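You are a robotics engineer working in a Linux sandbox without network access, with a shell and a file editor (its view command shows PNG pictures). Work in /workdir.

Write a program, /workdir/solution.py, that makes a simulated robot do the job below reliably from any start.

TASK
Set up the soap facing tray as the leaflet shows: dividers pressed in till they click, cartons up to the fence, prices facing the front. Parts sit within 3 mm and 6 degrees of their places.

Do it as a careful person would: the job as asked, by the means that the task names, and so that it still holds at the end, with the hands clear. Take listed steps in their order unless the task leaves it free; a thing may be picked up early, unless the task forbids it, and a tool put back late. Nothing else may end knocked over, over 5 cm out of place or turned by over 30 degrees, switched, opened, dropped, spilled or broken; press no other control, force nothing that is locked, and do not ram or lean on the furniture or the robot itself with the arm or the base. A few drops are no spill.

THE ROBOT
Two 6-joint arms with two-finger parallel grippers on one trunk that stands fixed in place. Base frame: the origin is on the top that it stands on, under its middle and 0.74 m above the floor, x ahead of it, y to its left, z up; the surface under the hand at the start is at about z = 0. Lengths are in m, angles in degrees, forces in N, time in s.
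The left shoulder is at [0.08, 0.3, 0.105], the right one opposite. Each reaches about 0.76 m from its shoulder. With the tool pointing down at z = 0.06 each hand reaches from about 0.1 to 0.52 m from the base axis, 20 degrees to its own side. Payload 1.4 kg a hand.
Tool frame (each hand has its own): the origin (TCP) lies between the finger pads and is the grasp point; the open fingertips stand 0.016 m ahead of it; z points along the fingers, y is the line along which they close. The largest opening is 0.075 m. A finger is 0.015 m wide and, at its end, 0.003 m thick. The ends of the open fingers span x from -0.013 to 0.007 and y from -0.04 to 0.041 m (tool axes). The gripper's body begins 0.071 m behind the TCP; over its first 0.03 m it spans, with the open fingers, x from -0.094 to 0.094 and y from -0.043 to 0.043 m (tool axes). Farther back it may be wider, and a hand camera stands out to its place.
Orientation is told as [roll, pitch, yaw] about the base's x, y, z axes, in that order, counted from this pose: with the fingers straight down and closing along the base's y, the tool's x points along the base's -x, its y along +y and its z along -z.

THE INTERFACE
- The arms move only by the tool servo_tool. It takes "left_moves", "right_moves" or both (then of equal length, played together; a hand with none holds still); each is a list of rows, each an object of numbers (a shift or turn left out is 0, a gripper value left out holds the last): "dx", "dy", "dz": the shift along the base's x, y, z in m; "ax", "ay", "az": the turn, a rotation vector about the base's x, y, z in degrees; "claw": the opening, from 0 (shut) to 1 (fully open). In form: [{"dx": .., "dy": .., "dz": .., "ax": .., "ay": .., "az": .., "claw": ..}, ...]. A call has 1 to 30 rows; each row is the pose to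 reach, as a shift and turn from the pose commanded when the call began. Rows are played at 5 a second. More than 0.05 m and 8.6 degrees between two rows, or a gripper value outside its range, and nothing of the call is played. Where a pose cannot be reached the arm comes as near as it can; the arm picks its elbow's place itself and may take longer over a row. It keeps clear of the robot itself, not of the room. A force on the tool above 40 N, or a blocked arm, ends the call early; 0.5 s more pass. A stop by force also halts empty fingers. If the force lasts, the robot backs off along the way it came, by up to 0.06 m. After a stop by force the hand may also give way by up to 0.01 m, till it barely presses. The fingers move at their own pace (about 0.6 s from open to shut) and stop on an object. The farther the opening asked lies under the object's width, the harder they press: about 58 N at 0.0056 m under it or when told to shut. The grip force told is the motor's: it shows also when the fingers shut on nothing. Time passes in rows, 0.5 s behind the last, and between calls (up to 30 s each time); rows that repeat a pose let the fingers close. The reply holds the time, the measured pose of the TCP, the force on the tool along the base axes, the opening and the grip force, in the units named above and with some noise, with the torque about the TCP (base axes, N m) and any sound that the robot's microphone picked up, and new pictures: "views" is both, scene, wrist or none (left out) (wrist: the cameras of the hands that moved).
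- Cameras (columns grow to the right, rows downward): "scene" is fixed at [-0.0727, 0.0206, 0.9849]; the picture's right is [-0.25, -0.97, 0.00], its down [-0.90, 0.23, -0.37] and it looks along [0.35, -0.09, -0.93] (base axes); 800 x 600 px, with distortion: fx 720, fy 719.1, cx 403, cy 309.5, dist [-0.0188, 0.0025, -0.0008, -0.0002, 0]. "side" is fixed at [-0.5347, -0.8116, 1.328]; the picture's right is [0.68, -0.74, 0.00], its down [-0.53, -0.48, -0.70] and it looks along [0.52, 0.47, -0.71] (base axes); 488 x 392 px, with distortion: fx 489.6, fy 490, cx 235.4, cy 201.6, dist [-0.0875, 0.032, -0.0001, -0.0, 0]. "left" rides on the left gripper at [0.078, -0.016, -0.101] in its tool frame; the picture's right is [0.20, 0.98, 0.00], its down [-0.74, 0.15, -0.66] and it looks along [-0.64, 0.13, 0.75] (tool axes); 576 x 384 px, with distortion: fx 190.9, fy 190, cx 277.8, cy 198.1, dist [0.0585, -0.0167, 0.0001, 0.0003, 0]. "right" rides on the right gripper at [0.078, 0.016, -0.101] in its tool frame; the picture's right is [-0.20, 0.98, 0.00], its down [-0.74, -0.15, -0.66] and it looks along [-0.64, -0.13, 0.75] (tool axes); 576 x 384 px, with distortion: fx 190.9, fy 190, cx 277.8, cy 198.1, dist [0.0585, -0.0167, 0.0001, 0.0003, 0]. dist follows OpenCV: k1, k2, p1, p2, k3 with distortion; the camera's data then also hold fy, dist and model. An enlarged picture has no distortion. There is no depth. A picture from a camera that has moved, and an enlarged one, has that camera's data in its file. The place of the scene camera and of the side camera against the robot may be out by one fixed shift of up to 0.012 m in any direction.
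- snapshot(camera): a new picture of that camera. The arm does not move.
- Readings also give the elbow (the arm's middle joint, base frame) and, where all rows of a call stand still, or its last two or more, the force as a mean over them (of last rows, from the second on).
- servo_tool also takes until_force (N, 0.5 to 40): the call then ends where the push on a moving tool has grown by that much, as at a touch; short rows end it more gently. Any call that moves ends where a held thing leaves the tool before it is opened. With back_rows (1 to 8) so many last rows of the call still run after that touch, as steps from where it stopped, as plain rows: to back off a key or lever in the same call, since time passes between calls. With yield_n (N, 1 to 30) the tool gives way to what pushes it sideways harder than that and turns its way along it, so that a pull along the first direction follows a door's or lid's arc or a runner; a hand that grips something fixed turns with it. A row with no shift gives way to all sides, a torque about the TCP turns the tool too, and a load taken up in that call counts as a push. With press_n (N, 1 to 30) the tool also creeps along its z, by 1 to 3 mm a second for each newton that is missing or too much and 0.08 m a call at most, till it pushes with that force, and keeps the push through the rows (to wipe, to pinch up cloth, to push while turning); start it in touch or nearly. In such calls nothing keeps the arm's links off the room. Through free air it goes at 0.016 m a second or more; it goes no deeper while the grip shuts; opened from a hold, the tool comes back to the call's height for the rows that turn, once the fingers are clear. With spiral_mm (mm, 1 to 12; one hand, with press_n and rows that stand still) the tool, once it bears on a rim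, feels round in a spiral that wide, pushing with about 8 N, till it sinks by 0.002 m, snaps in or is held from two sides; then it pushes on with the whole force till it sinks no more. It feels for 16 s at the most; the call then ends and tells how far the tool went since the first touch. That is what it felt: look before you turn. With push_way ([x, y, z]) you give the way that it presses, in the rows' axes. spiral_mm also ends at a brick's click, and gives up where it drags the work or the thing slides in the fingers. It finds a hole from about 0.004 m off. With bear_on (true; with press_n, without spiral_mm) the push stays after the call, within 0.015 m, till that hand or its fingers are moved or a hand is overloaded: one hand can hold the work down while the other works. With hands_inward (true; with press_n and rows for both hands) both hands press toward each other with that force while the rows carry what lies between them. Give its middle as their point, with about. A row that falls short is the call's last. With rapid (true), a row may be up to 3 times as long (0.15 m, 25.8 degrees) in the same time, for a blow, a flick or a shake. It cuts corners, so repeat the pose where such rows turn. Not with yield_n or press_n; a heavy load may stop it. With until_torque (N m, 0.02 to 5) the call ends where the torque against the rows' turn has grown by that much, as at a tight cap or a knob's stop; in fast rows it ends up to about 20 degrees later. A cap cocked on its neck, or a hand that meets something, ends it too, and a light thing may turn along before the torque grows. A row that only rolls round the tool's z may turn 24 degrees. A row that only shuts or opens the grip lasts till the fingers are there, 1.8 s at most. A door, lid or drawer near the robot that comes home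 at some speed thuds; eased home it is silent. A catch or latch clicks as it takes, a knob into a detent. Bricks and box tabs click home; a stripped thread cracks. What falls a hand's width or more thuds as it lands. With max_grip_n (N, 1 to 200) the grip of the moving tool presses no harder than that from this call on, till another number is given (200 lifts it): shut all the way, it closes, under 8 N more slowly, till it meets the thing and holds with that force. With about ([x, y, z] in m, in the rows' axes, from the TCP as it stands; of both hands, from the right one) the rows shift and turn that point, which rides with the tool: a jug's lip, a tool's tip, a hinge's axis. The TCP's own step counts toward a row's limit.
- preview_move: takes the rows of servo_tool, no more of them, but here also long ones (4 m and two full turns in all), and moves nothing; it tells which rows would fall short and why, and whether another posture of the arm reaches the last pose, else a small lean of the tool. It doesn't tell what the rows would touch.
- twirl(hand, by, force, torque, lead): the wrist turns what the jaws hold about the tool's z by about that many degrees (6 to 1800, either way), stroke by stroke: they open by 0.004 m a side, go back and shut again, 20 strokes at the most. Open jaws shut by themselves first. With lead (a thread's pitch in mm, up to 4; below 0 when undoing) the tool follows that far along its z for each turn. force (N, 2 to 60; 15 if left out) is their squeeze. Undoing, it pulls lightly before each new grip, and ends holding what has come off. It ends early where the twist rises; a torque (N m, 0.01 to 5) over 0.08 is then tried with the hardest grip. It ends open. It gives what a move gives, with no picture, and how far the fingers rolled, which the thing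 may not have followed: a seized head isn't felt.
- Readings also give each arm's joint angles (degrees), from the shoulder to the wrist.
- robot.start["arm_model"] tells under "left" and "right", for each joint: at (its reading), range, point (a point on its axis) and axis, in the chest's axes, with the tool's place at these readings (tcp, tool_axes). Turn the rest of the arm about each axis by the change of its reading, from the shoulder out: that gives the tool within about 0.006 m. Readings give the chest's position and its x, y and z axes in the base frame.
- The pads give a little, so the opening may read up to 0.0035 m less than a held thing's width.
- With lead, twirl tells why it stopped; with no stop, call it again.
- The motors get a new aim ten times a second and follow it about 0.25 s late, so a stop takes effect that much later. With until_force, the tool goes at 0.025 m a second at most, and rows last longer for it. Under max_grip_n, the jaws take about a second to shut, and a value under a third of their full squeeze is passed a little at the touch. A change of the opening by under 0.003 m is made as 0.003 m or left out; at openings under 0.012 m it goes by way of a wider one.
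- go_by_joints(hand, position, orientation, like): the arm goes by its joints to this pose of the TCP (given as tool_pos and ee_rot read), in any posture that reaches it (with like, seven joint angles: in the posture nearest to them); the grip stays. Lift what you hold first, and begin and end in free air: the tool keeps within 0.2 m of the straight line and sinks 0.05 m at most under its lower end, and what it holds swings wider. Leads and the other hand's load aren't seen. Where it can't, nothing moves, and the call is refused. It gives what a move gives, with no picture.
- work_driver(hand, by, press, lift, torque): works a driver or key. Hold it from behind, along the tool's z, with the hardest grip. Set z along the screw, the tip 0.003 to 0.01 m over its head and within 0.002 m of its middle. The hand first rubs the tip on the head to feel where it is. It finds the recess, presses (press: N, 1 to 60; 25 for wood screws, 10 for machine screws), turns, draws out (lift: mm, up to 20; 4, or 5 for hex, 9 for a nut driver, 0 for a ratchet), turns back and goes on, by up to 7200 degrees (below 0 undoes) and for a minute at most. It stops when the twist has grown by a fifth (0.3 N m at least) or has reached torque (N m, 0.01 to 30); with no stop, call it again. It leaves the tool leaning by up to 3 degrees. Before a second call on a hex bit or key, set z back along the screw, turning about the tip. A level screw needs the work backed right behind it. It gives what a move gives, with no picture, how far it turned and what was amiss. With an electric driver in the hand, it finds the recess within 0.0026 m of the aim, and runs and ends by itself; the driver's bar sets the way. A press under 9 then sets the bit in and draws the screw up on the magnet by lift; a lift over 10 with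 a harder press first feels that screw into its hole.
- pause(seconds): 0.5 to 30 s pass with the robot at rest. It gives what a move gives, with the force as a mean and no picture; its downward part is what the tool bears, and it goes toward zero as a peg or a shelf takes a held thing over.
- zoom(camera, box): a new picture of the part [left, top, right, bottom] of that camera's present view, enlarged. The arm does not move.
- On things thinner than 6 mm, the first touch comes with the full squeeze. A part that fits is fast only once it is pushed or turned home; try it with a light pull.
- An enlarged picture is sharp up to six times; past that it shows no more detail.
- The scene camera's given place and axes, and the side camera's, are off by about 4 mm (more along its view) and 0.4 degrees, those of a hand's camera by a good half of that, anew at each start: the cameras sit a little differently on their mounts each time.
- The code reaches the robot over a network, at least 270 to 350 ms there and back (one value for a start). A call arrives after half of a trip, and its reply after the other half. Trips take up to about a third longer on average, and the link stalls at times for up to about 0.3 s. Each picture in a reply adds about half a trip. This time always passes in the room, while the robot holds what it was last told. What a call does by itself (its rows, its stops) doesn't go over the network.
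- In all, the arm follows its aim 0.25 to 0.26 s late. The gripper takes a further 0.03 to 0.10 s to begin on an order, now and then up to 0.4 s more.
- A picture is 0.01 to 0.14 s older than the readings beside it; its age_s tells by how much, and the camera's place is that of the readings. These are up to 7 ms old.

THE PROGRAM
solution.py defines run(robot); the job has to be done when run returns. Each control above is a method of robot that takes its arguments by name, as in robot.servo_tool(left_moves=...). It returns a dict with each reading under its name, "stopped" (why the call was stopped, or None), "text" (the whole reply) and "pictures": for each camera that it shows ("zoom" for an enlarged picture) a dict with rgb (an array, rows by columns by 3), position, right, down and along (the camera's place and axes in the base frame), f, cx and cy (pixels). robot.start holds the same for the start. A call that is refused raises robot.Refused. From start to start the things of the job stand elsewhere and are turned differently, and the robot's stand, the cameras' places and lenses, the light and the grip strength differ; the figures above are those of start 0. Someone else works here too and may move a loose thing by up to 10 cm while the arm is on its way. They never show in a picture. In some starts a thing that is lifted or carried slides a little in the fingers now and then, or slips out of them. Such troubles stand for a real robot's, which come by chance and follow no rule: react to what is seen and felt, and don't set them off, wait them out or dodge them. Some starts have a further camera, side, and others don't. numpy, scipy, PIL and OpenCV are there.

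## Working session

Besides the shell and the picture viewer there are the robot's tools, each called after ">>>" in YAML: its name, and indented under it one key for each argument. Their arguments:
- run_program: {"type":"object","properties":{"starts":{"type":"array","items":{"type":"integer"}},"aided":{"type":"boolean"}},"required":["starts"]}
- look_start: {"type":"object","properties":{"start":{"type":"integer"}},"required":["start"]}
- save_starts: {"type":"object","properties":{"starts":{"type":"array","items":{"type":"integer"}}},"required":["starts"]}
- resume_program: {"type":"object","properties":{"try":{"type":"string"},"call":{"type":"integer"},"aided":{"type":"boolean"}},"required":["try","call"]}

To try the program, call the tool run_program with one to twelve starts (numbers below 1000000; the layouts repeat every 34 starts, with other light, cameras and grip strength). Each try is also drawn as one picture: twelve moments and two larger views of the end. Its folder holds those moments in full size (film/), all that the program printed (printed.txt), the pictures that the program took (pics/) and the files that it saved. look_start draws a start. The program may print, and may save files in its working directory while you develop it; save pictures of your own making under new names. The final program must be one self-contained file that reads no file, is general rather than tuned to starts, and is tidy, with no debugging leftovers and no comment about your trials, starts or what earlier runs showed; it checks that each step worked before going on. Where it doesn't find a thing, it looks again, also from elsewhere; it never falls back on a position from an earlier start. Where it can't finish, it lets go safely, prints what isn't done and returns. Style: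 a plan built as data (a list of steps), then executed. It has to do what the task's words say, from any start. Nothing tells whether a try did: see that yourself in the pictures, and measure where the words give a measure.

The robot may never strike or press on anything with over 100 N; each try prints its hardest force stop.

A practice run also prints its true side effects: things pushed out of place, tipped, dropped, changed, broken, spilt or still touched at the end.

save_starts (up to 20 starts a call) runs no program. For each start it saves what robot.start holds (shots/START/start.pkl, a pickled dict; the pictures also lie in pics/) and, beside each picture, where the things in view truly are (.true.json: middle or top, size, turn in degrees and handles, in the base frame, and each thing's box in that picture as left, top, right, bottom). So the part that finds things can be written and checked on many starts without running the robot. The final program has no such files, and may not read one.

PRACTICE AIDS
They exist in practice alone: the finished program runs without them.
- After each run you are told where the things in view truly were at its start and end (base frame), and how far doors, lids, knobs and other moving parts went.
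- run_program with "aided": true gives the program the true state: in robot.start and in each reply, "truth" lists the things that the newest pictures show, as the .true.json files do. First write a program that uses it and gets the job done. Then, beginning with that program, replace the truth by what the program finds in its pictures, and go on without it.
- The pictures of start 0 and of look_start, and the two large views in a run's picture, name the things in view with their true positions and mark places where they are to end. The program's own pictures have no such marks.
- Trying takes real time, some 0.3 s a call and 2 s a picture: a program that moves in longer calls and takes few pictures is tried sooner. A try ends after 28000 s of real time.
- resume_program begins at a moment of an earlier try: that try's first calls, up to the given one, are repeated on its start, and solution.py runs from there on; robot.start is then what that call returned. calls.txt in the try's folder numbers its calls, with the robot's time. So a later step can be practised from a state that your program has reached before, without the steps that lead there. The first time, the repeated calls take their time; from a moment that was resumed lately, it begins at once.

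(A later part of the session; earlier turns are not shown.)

View /workdir/runs/028_start46/film.png

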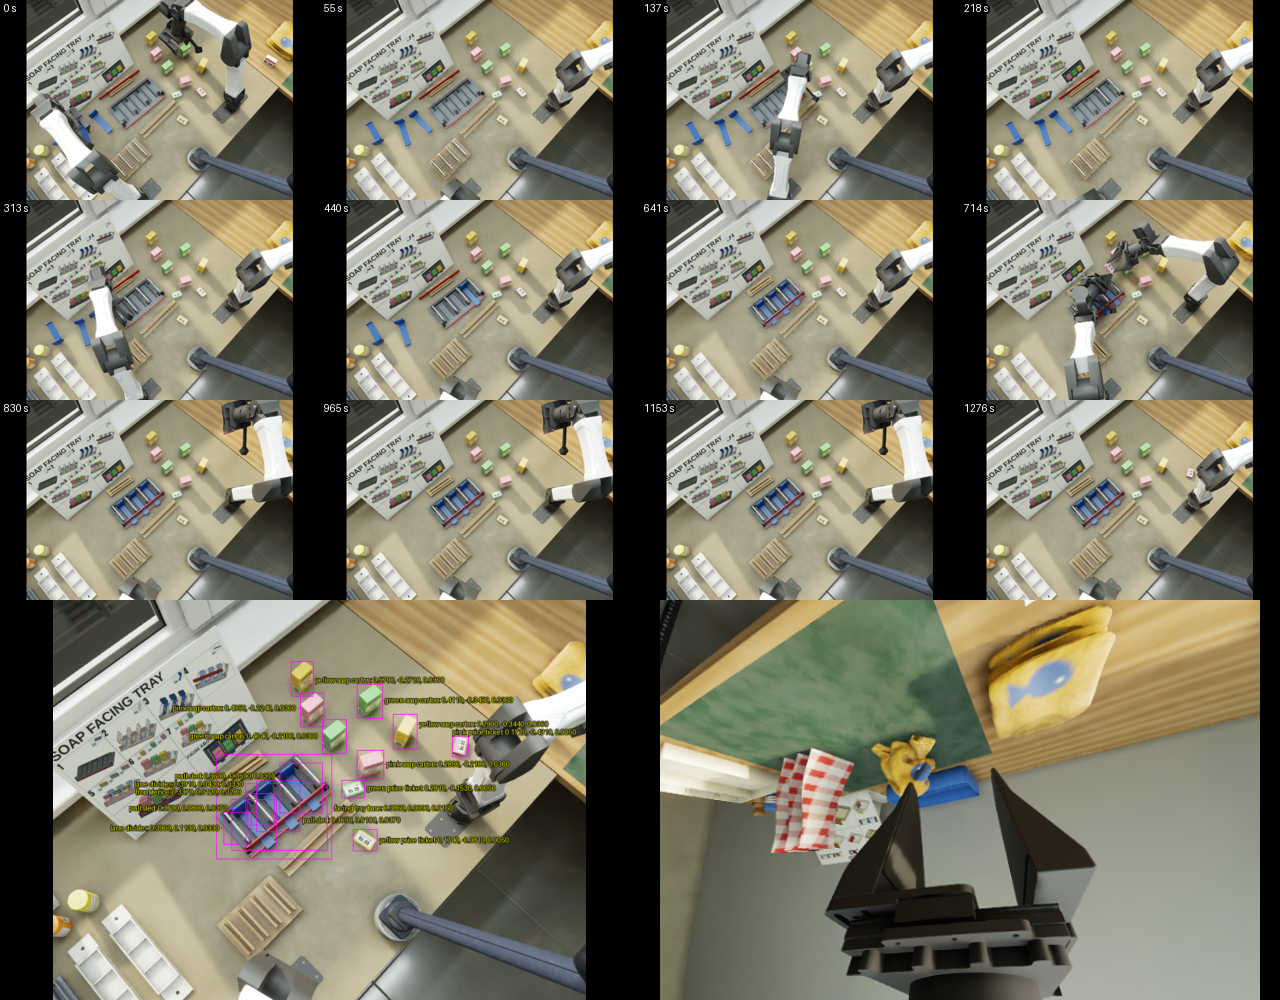

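```bash
cd /workdir && grep -n -A400 "===== ('pink ticket" runs/028_start46/trace.txt | grep -v trim | head -70 | cut -c1-260
```

```text
353:[349] ===== ('pink ticket', (-70, -49.4, 40)) 1 564
354-[349] route 2.7 pink ticket [ 0.211 -0.236  0.005] [('right', [[-1.0, -0.0, -0.0], [0.0, 0.87, 0.5], [0.0, -0.01, -0.01]]), ('left', [[0.0, 1.0, 0.0], [0.34, 0.0, -0.94], [-0.0, 0.0, 0.02]])] last  
355-[351]    leans? 0.12 [0.16 0.11 0.12 0.12 0.07 0.09] [-0.3 -2.2  0.4 17.8  0.7  1. ]
356-[351] look r FAILED car:0.14/153 tic:0.15/145 tic:0.09/136 car:0.14/43 tic:0.12/349 hand [-2.   4.4 -0.9  0.1 -0.8  0.2] part [ 0.5 -1.4 -0.   0.  -0.   0.5]  true [ 267.3 -163.8    5. ] tilt 90 est-true [0.5 0.  0.2]
357-[352]    leans? 0.06 [0.15 0.1  0.09 0.08 0.11 0.11] [ 0.9 -5.9  5.4 23.5 -9.5  3.6]
358-[352] look r FAILED tra:0.28/122 car:0.12/120 car:0.00/49 tic:0.23/98 tic:0.06/227 hand [ -6.4   8.  -10.    0.2   0.5   0.6] part [  2.  -10.1  -0.2   0.1  -0.1  -5.9]  true [ 267.3 -163.8    5. ] tilt 90 est-true [9.1 2.1 0. ]
359-[352] TROUBLE the right camera does not show the pink ticket as expected
360-[355]    seated tray 0.78 0.2 [-0.   0.   0.3] 
361-[355]    review rack 0.46 296 [1.7 0.6]
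362-[355]    seated fence 0.91 0.2 [ 0.  -0.2 -0.1]  true [  0.2 -49.1  28. ] tilt 0 est-true [ 0.4  0.2 -0.5]
363-[355]    seated sled 0.7 0.2 [ 0.1 -0.1 -4.1]  true [ 69.6 -21.5  37. ] tilt 0 est-true [ 0.4  0.1 -0. ]
364-[355]    seated sled 0.75 0.2 [0.1 0.  0.2]  true [  0.4 -21.   37. ] tilt 0 est-true [-0.1 -0.7  0. ]
365-[355]    seated sled 0.75 0.2 [ 0.  -0.1 -2.7]  true [-69.8 -20.6  37. ] tilt 0 est-true [ 0.  -0.4 -0. ]
366-[356]    inspect pink ticket 0.94 0.2 [0.  0.  1.6]  true [ 267.3 -163.9    5. ] tilt 90 est-true [-0.8 -0.5  0.2]
367-[356]    review yellow ticket 0.47 137 [ 0.8 -1.2]
368:[356] ===== ('pink ticket', (-70, -49.4, 40)) 2 581
369-[356] route 2.8 pink ticket [ 0.211 -0.236  0.005] [('right', [[1.0, 0.0, 0.0], [0.0, 0.98, 0.17], [0.0, -0.01, -0.01]]), ('left', [[0.0, 1.0, 0.0], [0.17, 0.0, -0.98], [-0.0, 0.0, 0.02]])] last  
370-[358]    leans? 0.18 [0.2  0.2  0.22 0.19 0.2  0.19] [-2.5  0.7  3.3 -7.7 12.2 -2. ]
371-[358] look r FAILED car:0.29/205 car:0.01/78 tic:0.18/215 hand [ 0.2  0.5 -1.2 -0.  -0.1 -0. ] part [ 0.3  1.8 -0.  -0.   0.   0.3]  true [ 267.3 -163.9    5. ] tilt 90 est-true [-2.6 -0.3  0.2]
372-[359]    leans? 0.21 [0.2  0.2  0.21 0.2  0.19 0.19] [ 0.4  0.3  2.9 -7.9 12.7 -2.1]
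373-[359] look r FAILED car:0.28/182 car:0.00/53 tic:0.50/102 car:0.06/93 tic:0.21/137 hand [-2.5 -0.5  8.8  0.4 -0.9  0.3] part [-5.9 -0.6  0.  -0.   0.   0.8]  true [ 267.3 -163.9    5. ] tilt 90 est-true [ 0.2 -6.3  0.2]
374-[359] TROUBLE the right camera does not show the pink ticket as expected
375-[362]    seated tray 0.78 0.2 [-0.  -0.  -0.1] 
376-[362]    review rack 0.48 295 [1.8 0.6]
377-[362]    seated fence 0.91 0.2 [ 0.  -0.  -0.1]  true [  0.2 -49.1  28. ] tilt 0 est-true [ 0.5  0.2 -0.5]
378-[362]    seated sled 0.68 0.2 [-0.   0.1  4.4]  true [ 69.6 -21.5  37. ] tilt 0 est-true [ 0.3  0.1 -0. ]
379-[362]    seated sled 0.75 0.2 [ 0.  -0.  -3.4]  true [  0.4 -21.   37. ] tilt 0 est-true [-0.1 -0.7  0. ]
380-[362]    seated sled 0.75 0.2 [0.  0.  0.6]  true [-69.8 -20.6  37. ] tilt 0 est-true [ 0.  -0.4 -0. ]
381-[363]    inspect pink ticket 0.95 0.2 [-0.   0.  -0.1]  true [ 267.3 -163.9    5. ] tilt 90 est-true [-0.8 -0.4  0.2]
382:[363] ===== ('pink ticket', (-70, -49.4, 40)) 3 594
383-[363] route 3.8 pink ticket [ 0.211 -0.236  0.005] [('right', [[1.0, 0.0, 0.0], [0.0, 0.87, 0.5], [0.0, -0.01, -0.01]]), ('left', [[0.0, 1.0, 0.0], [0.17, 0.0, -0.98], [-0.0, 0.0, 0.02]])] last  
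384-[365]    leans? 0.15 [0.2  0.21 0.18 0.31 0.2  0.18] [ -1.6  -7.1  -7.  -20.8  -1.1   0.1]
385-[365] look r FAILED car:0.28/201 car:0.00/27 tic:0.45/76 tic:0.15/192 hand [-0.4 -1.6  7.  -0.  -1.7 -0.2] part [-3.8 -1.7 -0.   0.  -0.  -0.2]  true [ 267.3 -163.9    5. ] tilt 90 est-true [ 1.2 -4.1  0.2]
386-[366]    leans? 0.34 [0.52 0.97 0.96 0.93 0.93 0.51] [ -2.  -10.4  -1.6  -0.1  10.7  -0.1]
387-[366] look r OK car:0.26/155 car:0.00/13 tic:0.32/173 tic:0.30/69 tic:0.34/129 hand [-1.5 -0.5  6.8 -0.3 -1.9 -0.1] part [ -6.8 -12.4  -0.5  -0.   -0.1  -0.7]  true [ 267.3 -163.9    5. ] tilt 90 est-true [22.5 -7.7 -1.9]
388-[368]    flips pink ticket 0.02 [0.99 0.99 0.97 0.84] [1.27 0.81 0.79 0.93]
389-[368] look r OK car:0.12/48 tic:0.77/248 hand [-2.2  2.5  1.8  0.1  0.5 -0.1] part [ 0.2 -0.4 -0.6 -0.5 -3.5  0.6]  true [ 267.3 -163.9    5. ] tilt 90 est-true [22.9 -6.9 -1. ]
390-[368] made out True 0.2 [   0.7   -0.5    0.9  -35.1 -184.5   14.1]
393-[370] at grasp [ 0.2  0.1  0.6  2.3 -1.1 -3.7]
394-[371] closed 0.0475 0.048
395-[375]    slip? 0.93 [0.93] [ 0.  -0.  -0.  -0.1 -0.  -0. ]
396-[375] look r OK tra:0.24/519 div:0.28/120 car:0.00/0 sle:0.06/128 tic:0.93/224 hand [ 0.8 -1.4  0.9 -0.1  0.3 -0.1] grip [-2.  -0.1  2.6 -0.1  1.9  0.3]  true [111.2  31.3 172. ] tilt 75 est-true [26.7 -1.8 -1.9]
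397-[378] look l FAILED car:0.98/150 car:0.90/87 tic:0.14/109 hand [-0.3  1.3  0.2  0.1 -0.   0.1] part [ 1.2  0.2 -1.3  0.1 -0.3  0. ]  true [110.2  31.3 172. ] tilt 75 est-true [26.8 -0.4 -2.6]
398-[379] look l FAILED div:0.92/56 car:0.99/138 car:0.72/55 tic:0.20/62 hand [ 0.9  1.6 -0.9  0.1 -0.   0.2] part [ 2.8 -0.2 -2.8 -0.1  0.9  0. ]  true [110.2  31.3 172. ] tilt 75 est-true [27.1  1.3 -4.1]
399-[379] TROUBLE the left camera does not show the pink ticket as expected
400-[384]    seated tray 0.78 0.2 [-0.   0.   0.2] 
401-[384]    review rack 0.46 295 [1.9 0.6]
402-[384]    seated fence 0.91 0.2 [-0.  -0.1  0.3]  true [  0.2 -49.1  28. ] tilt 0 est-true [ 0.6  0.2 -0.5]
403-[384]    seated sled 0.69 0.2 [ 0.  -0.1 -4.6]  true [ 69.6 -21.5  37. ] tilt 0 est-true [ 0.4  0.1 -0. ]
404-[384]    seated sled 0.72 0.2 [-0.  0.  3.]  true [  0.4 -21.   37. ] tilt 0 est-true [-0.1 -0.7  0. ]
405-[384]    seated sled 0.73 0.2 [0.  0.  1.6]  true [-69.8 -20.6  37. ] tilt 0 est-true [-0.  -0.3 -0. ]
406:[384] ===== ('pink ticket', (-70, -49.4, 40)) 4 640
407-[384] route 3.3 pink ticket [ 0.274 -0.45   0.24 ] [('right', [[1.0, -0.0, 0.0], [-0.0, 0.88, 0.47], [0.0, -0.02, -0.01]]), ('left', [[0.0, 1.0, 0.0], [0.64, 0.0, -0.77], [-0.01, 0.0, 0.02]])] last  
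408-[386]    slip? 0.8 [0.79] [ 0.  -0.1  0.   0.4  0.1  0. ]
409-[386] look r OK tra:0.30/713 sle:0.23/101 div:0.00/71 div:0.00/7 tic:0.80/247 hand [ 2.2  0.1 -0.6 -0.1 -0.3  0.2] grip [-1.7  0.   2.  -0.1  0.6  0.1]  true [ 51.3  -2.7 156. ] tilt 67 est-true [27.7 -1.6 -0.5]
410-[389] look l FAILED tra:0.77/202 sle:0.75/110 sle:0.94/69 div:0.94/50 tic:0.09/71 hand [-1.1  0.2 -0.1  0.1 -0.  -0.2] part [-0.1 -0.   0.6  0.  -0.3 -0. ]  true [ 50.3  -2.7 156. ] tilt 67 est-true [28.7 -2.3 -0.6]
411-[390] look l FAILED tra:0.79/419 sle:0.76/102 sle:0.86/80 fen:0.89/227 tic:0.29/34 hand [-1.9  0.6 -0.6  0.1 -0.3 -0.3] part [ 0.3  1.3  2.  -0.3 -0.6 -0.2]  true [ 50.3  -2.7 156. ] tilt 67 est-true [27.3 -2.   0.8]
412-[390] TROUBLE the left camera does not show the pink ticket as expected
413-[395]    seated tray 0.79 0.2 [-0.  -0.  -0.2] 
414-[395]    review rack 0.47 295 [1.8 0.6]
415-[395]    seated fence 0.92 0.2 [ 0.  -0.   0.1]  true [  0.2 -49.1  28. ] tilt 0 est-true [ 0.6  0.2 -0.5]
416-[395]    seated sled 0.74 0.2 [-0.   0.1  3.8]  true [ 69.6 -21.5  37. ] tilt 0 est-true [ 0.3  0.1 -0. ]
417-[395]    seated sled 0.75 0.2 [ 0.1 -0.  -3.3]  true [  0.4 -21.   37. ] tilt 0 est-true [-0.  -0.6  0. ]
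418-[395]    seated sled 0.74 0.2 [-0.  -0.1 -1. ]  true [-69.8 -20.6  37. ] tilt 0 est-true [ 0.  -0.4 -0. ]
419:[395] ===== ('pink ticket', (-70, -49.4, 40)) 5 671
420-[395] route 3.6 pink ticket [ 0.274 -0.451  0.24 ] [('right', [[1.0, 0.0, 0.0], [-0.0, 0.87, 0.49], [-0.0, -0.01, -0.01]]), ('left', [[0.0, 1.0, 0.0], [0.0, 0.0, -1.0], [0.0, 0.0, 0.02]])] last  
421-[397]    slip? 0.87 [0.87] [ 0.   0.1 -0.   0.2  0.1 -0. ]
422-[397] look r OK tra:0.21/531 div:0.31/29 sle:0.10/93 car:0.00/0 tic:0.87/249 hand [-1.   0.5  2.9  0.3 -0.2  0. ] grip [-2.1 -0.   2.4  0.   2.7  0.2]  true [ 91.8 -39.1 165. ] tilt 80 est-true [26.7 -2.6 -0.6]
423-[400] look l FAILED div:0.99/76 car:0.96/170 car:0.98/150 car:0.83/63 tic:0.21/108 hand [ 0.9  2.1 -0.7  0.2 -0.1  0.1] part [-1.4  0.1  1.2  0.1 -0.5  0.1]  true [ 90.8 -39.1 165. ] tilt 80 est-true [27.4 -4.5 -0. ]
424-[401] look l FAILED tra:0.61/110 sle:0.72/75 fen:0.86/84 div:0.90/60 tic:0.20/55 hand [ 0.   2.5 -1.1  0.2 -0.2  0.1] part [ 2.6  1.   0.5 -0.9 -2.4 -0.8]  true [ 90.8 -39.1 164. ] tilt 80 est-true [26.3 -0.6  0.3]
```

```bash
cd /workdir && grep -A400 "===== ('pink ticket" runs/028_start50/trace.txt | grep -v trim | head -50 | cut -c1-260
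```

```text
[528] ===== ('pink ticket', (-70, -49.4, 40)) 1 827
[528] route 2.7 pink ticket [0.197 0.15  0.005] [('left', [[1.0, 0.0, 0.0], [0.0, 0.98, -0.17], [0.0, -0.01, 0.01]]), ('right', [[-0.0, -1.0, -0.0], [-0.34, 0.0, -0.94], [0.0, 0.0, 0.02]])] last  
[530] look l OK tra:0.78/308 rai:0.68/423 sle:0.94/102 fen:0.85/143 tic:1.00/230 hand [-1.5 -0.3  0.3 -0.1  0.2  0.1] part [-0.1 -0.2 -0.1 -0.   0.   0. ]  true [ -73.  -167.5    5. ] tilt 90 est-true [-0.1 -0.2  0.1]
[532] look l OK tra:0.74/124 rai:0.46/416 tic:0.60/32 tic:0.95/281 hand [-1.  -0.6 -0.2 -0.1  0.1 -0.1] part [ 0.2 -0.3 -0.1 -0.   0.   0.1]  true [ -73.  -167.5    5. ] tilt 90 est-true [ 0.2 -0.   0.1]
[534] at grasp [ 0.3 -0.  -0.  -2.5 -1.8 -4.5]
[535] closed 0.0475 0.048
[539]    slip? 0.9 [0.88] [ 0.  -0.1  0.1  0.5 -0.  -0. ]
[539] look l OK tra:0.78/985 sle:0.84/122 div:0.93/40 div:0.97/122 tic:0.90/189 hand [ 0.5  1.8 -0.5  0.2 -0.6 -0.4] grip [-0.5  0.1  0.1  0.   0.6  0. ]  true [  3.3  36.9 133. ] tilt 48 est-true [-0.2 -0.  -0.3]
[542] look r FAILED div:0.27/80 sle:0.34/81 sle:0.12/86 div:0.64/15 tic:0.16/44 hand [-1.4 -1.4 -6.6 -0.8  0.5  0. ] part [-0.3 -0.2 -1.2  0.  -0.2  0. ]  true [  3.4  37.9 134. ] tilt 48 est-true [ 0.3 -0.6 -1.9]
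[543] look r FAILED tra:0.15/436 div:0.27/80 sle:0.09/138 sle:0.26/106 tic:0.11/16 hand [-0.3 -3.4 -4.2 -0.4  0.9 -0.1] part [-0.7  2.3  2.6  0.3  0.3 -0.1]  true [  3.4  37.9 134. ] tilt 48 est-true [-2.3 -0.9  1.8]
[543] TROUBLE the right camera does not show the pink ticket as expected
[548]    seated tray 0.83 0.2 [-0. -0. -0.] 
[548]    seated fence 0.93 0.2 [0.  0.  0.2]  true [  0.2 -50.   28. ] tilt 0 est-true [ 0.6  0.8 -0.5]
[548]    seated sled 0.86 0.2 [ 0.1 -0.4 -2.1]  true [-70.8 -21.5  37. ] tilt 0 est-true [0.4 0.3 0. ]
[548]    seated sled 0.69 0.2 [0.2 0.3 3.4]  true [ -0.7 -21.   37. ] tilt 0 est-true [0.1 0.  0. ]
[548]    seated sled 0.83 0.2 [-0.  -0.1  1.1]  true [ 70.3 -21.5  37. ] tilt 0 est-true [-0.5  0.1 -0. ]
[548] ===== ('pink ticket', (-70, -49.4, 40)) 2 873
[548] route 3.5 pink ticket [0.287 0.432 0.246] [('left', [[1.0, -0.0, 0.0], [0.0, 0.98, -0.18], [-0.0, -0.01, 0.01]]), ('right', [[-0.0, -1.0, -0.0], [-0.64, 0.0, -0.77], [0.01, 0.0, 0.02]])] last  
[550]    slip? 0.88 [0.87] [ 0.  -0.   0.1  0.7  0.1 -0. ]
[550] look l OK tra:0.73/994 div:0.88/34 div:0.97/122 sle:0.78/113 tic:0.88/189 hand [ 1.6  2.4  0.   0.1 -0.1  0.2] grip [-0.5  0.1  0.  -0.   0.6  0.1]  true [  2.8  49.9 133. ] tilt 44 est-true [-0.4  0.1 -0.6]
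[553] look r FAILED div:0.15/64 sle:0.32/73 sle:0.21/76 sta:0.37/129 tic:0.05/18 hand [ 0.1 -3.9 -3.8  0.5  0.8 -0.7] part [ 0.  0.  0.  0.  0. -0.]  true [  2.8  49.9 133. ] tilt 44 est-true [-0.4 -0.2 -1.2]
[554] look r FAILED tra:0.20/255 div:0.16/75 sle:0.08/115 sle:0.00/128 tic:0.00/8 hand [-3.7  0.3  1.6  0.1  0.2  0.5] part [ 0. -0.  0. -0.  0.  0.]  true [  2.8  49.9 133. ] tilt 44 est-true [-0.4 -0.2 -1.3]
[554] TROUBLE the right camera does not show the pink ticket as expected
[559]    seated tray 0.83 0.2 [-0.  0. -0.] 
[559]    seated fence 0.94 0.2 [-0.   0.2  0.1]  true [  0.2 -50.   28. ] tilt 0 est-true [ 0.4  0.8 -0.5]
[559]    seated sled 0.76 0.2 [-0.1  0.4  2.6]  true [-70.8 -21.5  37. ] tilt 0 est-true [0.1 0.2 0. ]
[559]    seated sled 0.75 0.2 [ 0.  -0.3 -5.1]  true [ -0.7 -21.   37. ] tilt 0 est-true [0.4 0.1 0. ]
[559]    seated sled 0.79 0.2 [-0.   0.1 -1.4]  true [ 70.3 -21.5  37. ] tilt 0 est-true [-0.6  0.1 -0. ]
[559] ===== ('pink ticket', (-70, -49.4, 40)) 3 903
[559] route 4.1 pink ticket [0.288 0.432 0.247] [('left', [[1.0, 0.0, 0.0], [-0.0, 0.98, -0.18], [-0.0, -0.01, 0.01]]), ('right', [[-0.0, -1.0, -0.0], [-0.34, 0.0, -0.94], [0.0, 0.0, 0.02]])] last  
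[561]    slip? 0.85 [0.88] [ 0.2  0.9 -1.  -1.   0.1 -0. ]
[561] look l OK tra:0.80/956 sle:0.74/124 div:0.96/113 div:0.84/40 tic:0.85/172 hand [ 0.3  0.8  0.1  0.  -0.1  0. ] grip [-0.2 -0.1  2.2 -0.1 -0.6 -0.2]  true [  7.3  36.8 129. ] tilt 50 est-true [ 0.2 -0.8  0.9]
[564] look r FAILED sle:0.15/104 div:0.15/80 sle:0.18/105 div:0.10/13 tic:0.27/39 hand [-0.9  0.3 -4.2 -0.5  0.4  0. ] part [-0.1 -0.5 -0.9  0.1 -0.5  0.1]  true [  8.3  35.7 129. ] tilt 50 est-true [-0.1 -0.4 -0.8]
[565] look r FAILED tra:0.14/422 sle:0.06/142 div:0.19/80 sle:0.11/146 tic:0.33/29 hand [-3.7 -2.2 -1.4 -0.4  0.7  0.2] part [-1.4 -0.4 -2.4 -1.2 -1.9  0.3]  true [  8.3  35.7 129. ] tilt 50 est-true [-0.3 -1.7 -2.3]
[565] TROUBLE the right camera does not show the pink ticket as expected
[570]    seated tray 0.84 0.2 [ 0.  0. -0.] 
[570]    seated fence 0.93 0.2 [ 0.  -0.2  0.1]  true [  0.2 -50.   28. ] tilt 0 est-true [ 0.6  0.8 -0.5]
[570]    seated sled 0.86 0.2 [ 0.1 -0.4 -1.8]  true [-70.8 -21.5  37. ] tilt 0 est-true [0.4 0.3 0. ]
[570]    seated sled 0.74 0.2 [0.  0.3 5.8]  true [ -0.7 -21.   37. ] tilt 0 est-true [0.  0.1 0. ]
[570]    seated sled 0.84 0.2 [ 0.1 -0.1  2.1]  true [ 70.3 -21.5  37. ] tilt 0 est-true [-0.5  0.1 -0. ]
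[570] ===== ('pink ticket', (-70, -49.4, 40)) 4 931
[570] route 5.1 pink ticket [0.289 0.432 0.243] [('left', [[1.0, 0.0, -0.0], [-0.0, 0.99, -0.16], [0.0, -0.02, 0.01]]), ('right', [[-0.0, -1.0, -0.0], [-0.64, 0.0, -0.77], [0.01, 0.0, 0.02]])] last  
[572]    slip? 0.88 [0.87] [ 0.   0.8 -0.9 -1.2 -0.1 -0.2]
[572] look l OK tra:0.74/970 div:0.86/32 div:0.96/113 sle:0.87/112 tic:0.88/173 hand [ 0.7  0.7 -0.1  0.1 -0.1  0. ] grip [-0.7  0.   3.7  0.  -0.7  0. ]  true [  4.8  49.9 130. ] tilt 46 est-true [-0.7 -0.8  1.2]
[575] look r FAILED div:0.21/65 sle:0.26/65 sta:0.31/109 tic:0.12/25 hand [ 0.1 -1.8 -5.1 -0.4  0.5 -0.3] part [-0.  -0.  -0.2 -0.  -0.2  0. ]  true [  4.7  48.9 130. ] tilt 46 est-true [-0.6 -0.5  0.5]
[576] look r FAILED tra:0.17/255 div:0.23/76 sle:0.20/106 sle:0.01/114 tic:0.14/12 hand [-1.2 -0.1 -0.8  0.1  0.1  0.4] part [ 0.1 -0.6 -0.2 -0.2  0.  -0. ]  true [  4.7  48.9 130. ] tilt 46 est-true [-0.  -0.4  0.5]
[576] TROUBLE the right camera does not show the pink ticket as expected
[581]    seated tray 0.83 0.2 [-0.  -0.   0.1] 
[581]    seated fence 0.94 0.2 [-0.   0.2 -0.1]  true [  0.2 -50.   28. ] tilt 0 est-true [ 0.4  0.8 -0.5]
[581]    seated sled 0.79 0.2 [-0.1  0.3  2. ]  true [-70.8 -21.5  37. ] tilt 0 est-true [0.1 0.2 0. ]
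```

```bash
cd /workdir && cat src/k_rig.py
```

```text
# ---------------------------------------------------------------- seeing and getting about

class Rig:
    """The two arms and the cameras, with what they know of the table."""

    GRIP_DOUBT = np.array([1.1 * MM, 0.4 * MM, 0.9 * MM, 0.4 * DEG, 0.9 * DEG, 0.4 * DEG])
    SLIP_DOUBT = np.array([4 * MM, 0.3 * MM, 4 * MM, 0.3 * DEG, 6 * DEG, 0.3 * DEG])

    def __init__(self, robot):
        self.robot, self.world, self.clutter, self.clicked = robot, World(), Clutter(), False
        self.visits = Counter()
        self.arms = [Arm(self.call, robot.start, side) for side in ("left", "right")]
        self.scene = Camera(self.call, "scene", robot.start["pictures"]["scene"], lambda view: self.eye.pose)
        self.eye = Thing("eye", self.scene.whole.given, FIXTURES[0].shape)

    def call(self, name, **arguments):
        try:
            reply = getattr(self.robot, name)(**arguments)
        except self.robot.Refused as refusal:
            raise Trouble(f"{name} was refused: {refusal}") from refusal
        logcall(name, arguments, reply)  #DBG
        self.clicked |= any(sound in reply["text"].partition("heard:")[2] for sound in ("snap", "click"))
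        for arm in self.arms:
            arm.read(reply)
        return reply

    @property
    def tray(self):
        return self.world.named("tray")[0]

    def other(self, arm):
        return self.arms[arm is self.arms[0]]

    def bodies(self):
        """The robot's own parts as things. Loads are brought to where their hands are."""
        for arm in self.arms:
            if arm.load:
                arm.load.pose = arm.pose @ arm.grip
        return [thing for arm in self.arms for thing in arm.body()]

    # -- moving

    def mover(self, arm, opening=None):
        self.bodies()
        things = [t for t in self.world.things if t is not arm.load] + self.other(arm).body()
        return Mover(arm, things, max(arm.opening, opening or 0), arm.load, arm.grip)

    def swing(self, arm, q, opening=None):
        if np.abs(q - arm.q).max() > 1.5 * DEG or opening is not None:
            arm.follow(np.linspace(arm.q, q, 12), opening=opening)

    def rise(self, arm):
        """Takes the hand up to where it can travel; out of a tight place, by stages."""
        for _ in range(4):
            mover = self.mover(arm)
            q = mover.raised(arm.q, spare=3.5 * MM)
            if q is not None:
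                break
            self.swing(arm, mover.way_out(arm.q))
        else:
            raise Trouble(f"the {arm.side} hand finds no way up")
        self.swing(arm, q)
        if not arm.in_step:
            arm.jump(q)

    def back_off(self, arm):
        """Takes a hand straight out of a tight place: upwards or, if it is empty, along its fingers."""
        mover, options = self.mover(arm), []
        for way in [Z] + [-arm.pose[:3, 2]] * (arm.load is None):
            poses = np.array([moved(arm.pose, way * d) for d in np.arange(0, 0.091, 0.01)])
            q, margin = arm.joints(poses)
            room = mover.room(q[:1 + np.cumprod(margin[1:] > -DEG).sum()])
            last = min([*np.flatnonzero(room > 0.008), len(room) - 1])
            options.append((room[:last + 1].min() + min(room[last], 0.008) + 0.001 * way[2], last, poses[last]))
        _, last, pose = max(options, key=lambda option: option[0])
        if last:
            arm.line(pose, free=False)

    def travel(self, arm, q, opening=None):
        """Goes up and across to a high posture."""
        self.rise(arm)
        for posture in self.mover(arm, opening).way(arm.q, q):
            self.swing(arm, posture, opening)

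    def come_over(self, arm, T, opening=None):
        """Travels to high above a pose."""
        q, margin = arm.joints(T)
        q = self.mover(arm, opening).raised(q, spare=3.5 * MM) if margin > 0 else None
        if q is None:
            raise Trouble(f"the {arm.side} hand cannot come over its goal")
        self.travel(arm, q, opening)

    def come_down(self, arm, T):
        q, margin = arm.joints(T)
        if margin < -DEG or not self.mover(arm).is_clear(arm.q, q, spare=4 * MM):
            raise Trouble(f"the {arm.side} hand has no free way down")
        self.swing(arm, q)

    def rest_posture(self, arm):
        """Out of the scene camera's way; but a load stays over the table."""
        foot, swing = arm.chain.points[0] * (1, 1, 0), (30 if arm.load else 105) * DEG * arm.sign
        return arm.chain.solve(shift(*foot) @ turn(Z, swing) @ frame(rot(-30 * DEG * Y) @ TOOL_DOWN, (0.25, 0, 0.25)))

    def park(self, arm):
        if not arm.parked:
            self.travel(arm, self.rest_posture(arm))
            arm.parked = True

    # -- the hand cameras

    def look(self, arm, target=None, doubt=None, zoom=2.2):
        """Learns from a hand picture where the hand and its load are; and the target, if its place has a doubt.

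        Tells whether the picture shows the load and the target."""
        save_case(self, arm, target, doubt, zoom)  #DBG
        cover, grip = arm.offset.expect(arm.q), arm.grip
        self.bodies()
        held, targets = [arm.load] * bool(arm.load), [target] * bool(target)
        spots = corners_of(held + targets)
        near = np.linalg.norm(spots - arm.pose[:3, 3], axis=1)
        spots = spots[near < near.min() + 0.11]
        view = arm.camera.close_up(np.vstack([spots + d for d in (-0.008, 0.008)]), zoom, anew=True)
        arm.grip = arm.first_grip
        hand = self.bodies()[2 * self.arms.index(arm)]
        things = self.world.things + [hand] + self.other(arm).body()
        marks = [t for t in self.world.things if t not in (*held, target, self.other(arm).load) and t.name != "leaflet"
                 and view.inside(view.project(t.corners)[0]).mean() > (0.1 if t.name == "tray" else 0.3)]
        marks = sorted(marks, key=lambda t: (t.name != "tray", norm(t.place - hand.place)))[:4]
        freedoms = [flat_freedom([t], t.doubt, t.doubt / norm(t.shape.hi[:2]), 0.3 * MM) for t in marks if t.name != "tray"]
        freedoms += [Freedom(targets, shift(*target.place), doubt)] if doubt is not None else []
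        freedoms += [Freedom(held, hand.pose, self.SLIP_DOUBT if arm.unsure else self.GRIP_DOUBT)] if held else []
        freedoms += [Freedom([view, hand] + held, shift(*hand.place), cover)]
        fit = Fit([view], things, marks + targets + held, freedoms, tries=10)
        shares = [self.check_rest(t, view, [other for other in things if other is not t], fit.share(t)) for t in targets]
        shares += [self.check_grip(t, view, things, hand, grip, fit.share(t)) for t in held]
        loglook(self, arm, view, things, fit, min(shares) > 0.4)  #DBG
        if min(shares) <= 0.4:
            fit.undo()
            arm.grip = grip
            return False
        for t in marks:
            t.pose = fit.before.get(t, t.pose)
        if doubt is not None:
            target.doubt = min(target.doubt, 0.8 * MM)
        arm.offset.learn(hand.pose, fit.doubt(freedoms[-1]))
        if held:
            arm.grip = inv(hand.pose) @ arm.load.pose
        return True

    def check_rest(self, part, view, around, share):
        """Lets a part that lies on the table lean on something if that fits clearly better. Gives the share of its edges that show."""
        if part.astray:
            return best_fit(view, around, part, ASTRAY_DOUBT)
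        if share < 0.8 and part.kind in HOLDS and part.corners[:, 2].min() < 3 * MM:
            leans = [Thing(part.name, moved(part.pose, np.r_[3 * MM * Z, rot(Z * way * DEG) @ X * 15 * DEG])) for way in range(0, 360, 60)]
            shares = []
            for lean in leans:
                for _ in range(2):
                    fit = Fit([view], around + [lean], [lean], [Freedom([lean], shift(*lean.place), ASTRAY_DOUBT)], 6)
                shares.append(fit.share(lean))
            best = leans[np.argmax(shares)].pose
            trace('   leans?', round(share, 2), np.round(shares, 2), np.round(gap(part.pose, best) * (1e3, 1e3, 1e3, 57, 57, 57), 1))  #DBG
            if max(shares) > max(share + 0.15, 0.7) and norm(gap(part.pose, best)[3:5]) > 6 * DEG:
                part.pose, part.astray = best, True
                return max(shares)
        return share

    def check_grip(self, load, view, things, hand, grip, share):
        """Lets a load lie otherwise between the pads if that fits clearly better. Gives the share of its edges that show."""
        fitted, pinch = load.pose, hand.pose @ shift(*PADS.mean(0))
        swung = [pinch @ turn(Y, angle * DEG) @ inv(pinch) @ fitted for angle in (-15, 15, -30, 30) if share <= 0.5]
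        options = []
        for k, pose in enumerate([hand.pose @ grip] + swung):
            load.pose = pose
            for _ in range(1 + bool(k)):
                fit = Fit([view], things, [load], [Freedom([load], hand.pose, self.SLIP_DOUBT)], tries=12)
            held = clearances(apply(hand.pose, PADS), [load], 0.01).min() < 2.5 * MM
            options.append((fit.share(load) * held - 0.04 * bool(k), k, load.pose))
        best, _, pose = max(options)
        trace('   slip?', round(share, 2), np.round([o[0] for o in options], 2), np.round(gap(UPRIGHT, inv(fitted) @ pose) * (1e3, 1e3, 1e3, 57, 57, 57), 1))  #DBG
        slid = best > max(share + 0.15, 0.55)
        trace('SLID') if slid else 0  #DBG
        load.pose = pose if slid else fitted
        return best if slid else share

    def must_see(self, arm, target=None, doubt=None):
        """Looks, and once more with a wider view and wider doubts if it has to."""
        if not (self.look(arm, target, doubt) or self.look(arm, target, None if doubt is None else 10 * doubt, zoom=1.4)):
            self.world.suspects.add(target)
            names = " and the ".join(t.name for t in (arm.load, target) if t)
            raise Trouble(f"the {arm.side} camera does not show the {names} as expected")

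    def fit_mount(self, arm, views):
        """Finds how the camera sits on the hand, from the outline of the open fingers."""
        fingers = Thing("fingers", shift(0, 0, 1), Shape([s for side in SIDES for s in finger_solids(side, arm.opening, 0)]))
        for view in views:
            view.pose = fingers.pose @ arm.given_mount
        fit = Fit(views, [fingers], [fingers], [Freedom(views, views[0].pose, [2 * MM] * 3 + [0.25 * DEG] * 3)], tries=10)
        trace('mount', arm.side, round(fit.share(fingers), 2), np.round(gap(arm.given_mount, inv(fingers.pose) @ views[0].pose) * 1000, 1))  #DBG
        if fit.share(fingers) > 0.3:
            arm.mount = inv(fingers.pose) @ views[0].pose

    # -- the scene camera

    def level(self):
        """Finds the scene camera's height and tilt from the sizes that known things have in its pictures."""
        views = [view for _, _, view in self.scene.kept]
        things = [t for t in self.world.things if t.name != "leaflet"]
        freedoms = [flat_freedom([t], 0.004, 0.01) for t in things]
        tilt = Freedom(views + [self.eye], shift(*self.tray.place), (0, 0, 0.012, 0.5 * DEG, 0.5 * DEG, 0))
        for _ in range(2):
            Fit(views, self.world.things + self.bodies(), things, freedoms + [tilt], pitch=8, reach=5)
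            trace('level', np.round(tilt.change * 1000, 1))  #DBG
            freedoms = [flat_freedom([t], 0.004, 0.01) for t in things]
            tilt = Freedom(views + [self.eye], shift(*self.tray.place), (0, 0, 0.006, 0.3 * DEG, 0.3 * DEG, 0))

    def survey(self):
        """With the arms out of the way: checks the things' places, and searches for those that have none."""
        view, bodies = self.scene.shot(), self.bodies()
        self.world.review(self.scene, view, bodies, [arm.load for arm in self.arms])
        if not self.world.is_complete():
            survey = self.world.search(self.scene, view, bodies)
            self.world.note_backdrop(survey)
            self.clutter = Clutter(survey)

    def sight_along(self, arm, holder):
        """Finds where along its length the fence is held. The hand's camera looks along it and cannot tell that."""
        things, fence = self.world.things + self.bodies(), arm.load
        view = self.scene.close_up(corners_of([fence, holder]), anew=True)
        slide = Freedom([fence], fence.pose, (3 * MM, 1 * MM, 0.5 * MM, 0, 0.3 * DEG, 0.5 * DEG))
        fit = Fit([view], things, [fence, holder], [slide, Freedom([view], shift(*holder.place), (MM, MM, 0, 0, 0, 0.2 * DEG))], 10)
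        trace('along', round(fit.share(fence), 2), round(fit.share(holder), 2), np.round(slide.change * 1000, 1), np.round(np.sqrt(fit.doubt(slide)[0, 0]) * 1000, 2), np.round(fit.freedoms[1].change * 1000, 1))  #DBG
        fit.undo()
        if fit.share(fence) > 0.5 and fit.doubt(slide)[0, 0] < MM ** 2:
            arm.grip, arm.first_grip = (grip @ shift(slide.change[0], 0, 0) for grip in (arm.grip, arm.first_grip))

    def lookout(self, arm, place, lean, roll):
        """The posture with the hand high over a place, or as near to it as it can come."""
        out = (place - arm.chain.points[0]) * (1, 1, 0)
        place = place - unit(out) * max(0, norm(out) - 0.4)
        return arm.joints(shift(*place) @ turn(Z, heading(out)) @ turn(Y, -lean * DEG) @ turn(Z, roll * DEG) @ frame(TOOL_DOWN))[0]

    def search_below(self, arm):
        known = list(self.world.things)
        self.world.search(arm.camera, arm.camera.shot().from_above(), self.bodies())
        for thing in set(self.world.things) - set(known):
            thing.doubt = 5 * MM

    def look_for(self, name, count=1):
        """Goes from lookout to lookout until so many things of this name have been found; to each twice at the most.

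        It begins near the thing's last place. The scene camera looks first: it now sees what the parked arm hid."""
        last = next((t.place for t in self.world.forgotten[::-1] if t.name == name), np.array([0.15, 0, 0]))
        while len(self.world.named(name)) < count:
            posts = [(arm, self.lookout(arm, np.array([x, y * arm.sign, 0.2]), 18, roll * arm.sign)) for (x, y, roll), arm in product(LOOKOUTS, self.arms)]
            k = int(np.argmin([self.visits[name, k] + 0.5 * norm(apply(arm.offset.pose(q) @ arm.mount, 0.3 * Z) - last) for k, (arm, q) in enumerate(posts)]))
            if self.visits[name, k] >= 2:
                raise Trouble(f"the {name} is nowhere in sight")
            self.visits[name, k] += 1
            arm, q = posts[k]
            self.park(self.other(arm))
            self.travel(arm, q, None if arm.load else Arm.FULL)
            self.world.search(self.scene, self.scene.shot(), self.bodies())
            if len(self.world.named(name)) < count:
                self.search_below(arm)

    def begin(self):
        """Clears the view, finds the things, and lets each hand camera find its bearings on the tray."""
        for arm in self.arms:
            arm.jump(arm.chain.solve(moved(arm.pose, (-0.04, 0, 0.09, 0, -25 * DEG, 0))))
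            self.fit_mount(arm, [arm.camera.close_up(apply(arm.pose, FINGERTIPS), anew=True)])
            self.swing(arm, self.rest_posture(arm))
            arm.parked = True
        self.survey()
        self.look_for("tray")
        self.level()
        for arm in self.arms:
            self.park(self.other(arm))
            for ahead, aside, height, lean, roll in BEARINGS:
                self.travel(arm, self.lookout(arm, self.tray.place + (ahead, aside * arm.sign, height), lean, roll), Arm.FULL)
                self.look(arm, self.tray, zoom=1.3)


# Where a hand goes to search the table (x, y, roll), and to see the tray (its offsets from the tray, lean, roll).
LOOKOUTS = [(0.35, 0.4, 0), (0.33, 0.15, 0), (0.33, 0.3, 90), (0.33, 0.3, -90), (0.22, 0.1, -100), (0.24, 0.42, 100)]
BEARINGS = [(-0.06, 0.03, 0.2, 25, 0), (-0.05, 0.07, 0.16, 20, 40), (-0.03, 0, 0.15, 25, -35)]
PADS = np.array([[x, 0, z] for x, z in ((-5, 15), (5, 15), (0, 8), (-10, 0), (5, 0))]) * MM
FINGERTIPS = np.array([[x, y, z] for x, z in ((6, 18), (-50, -32), (8, -32)) for y in (-52, 52)]) * MM
```

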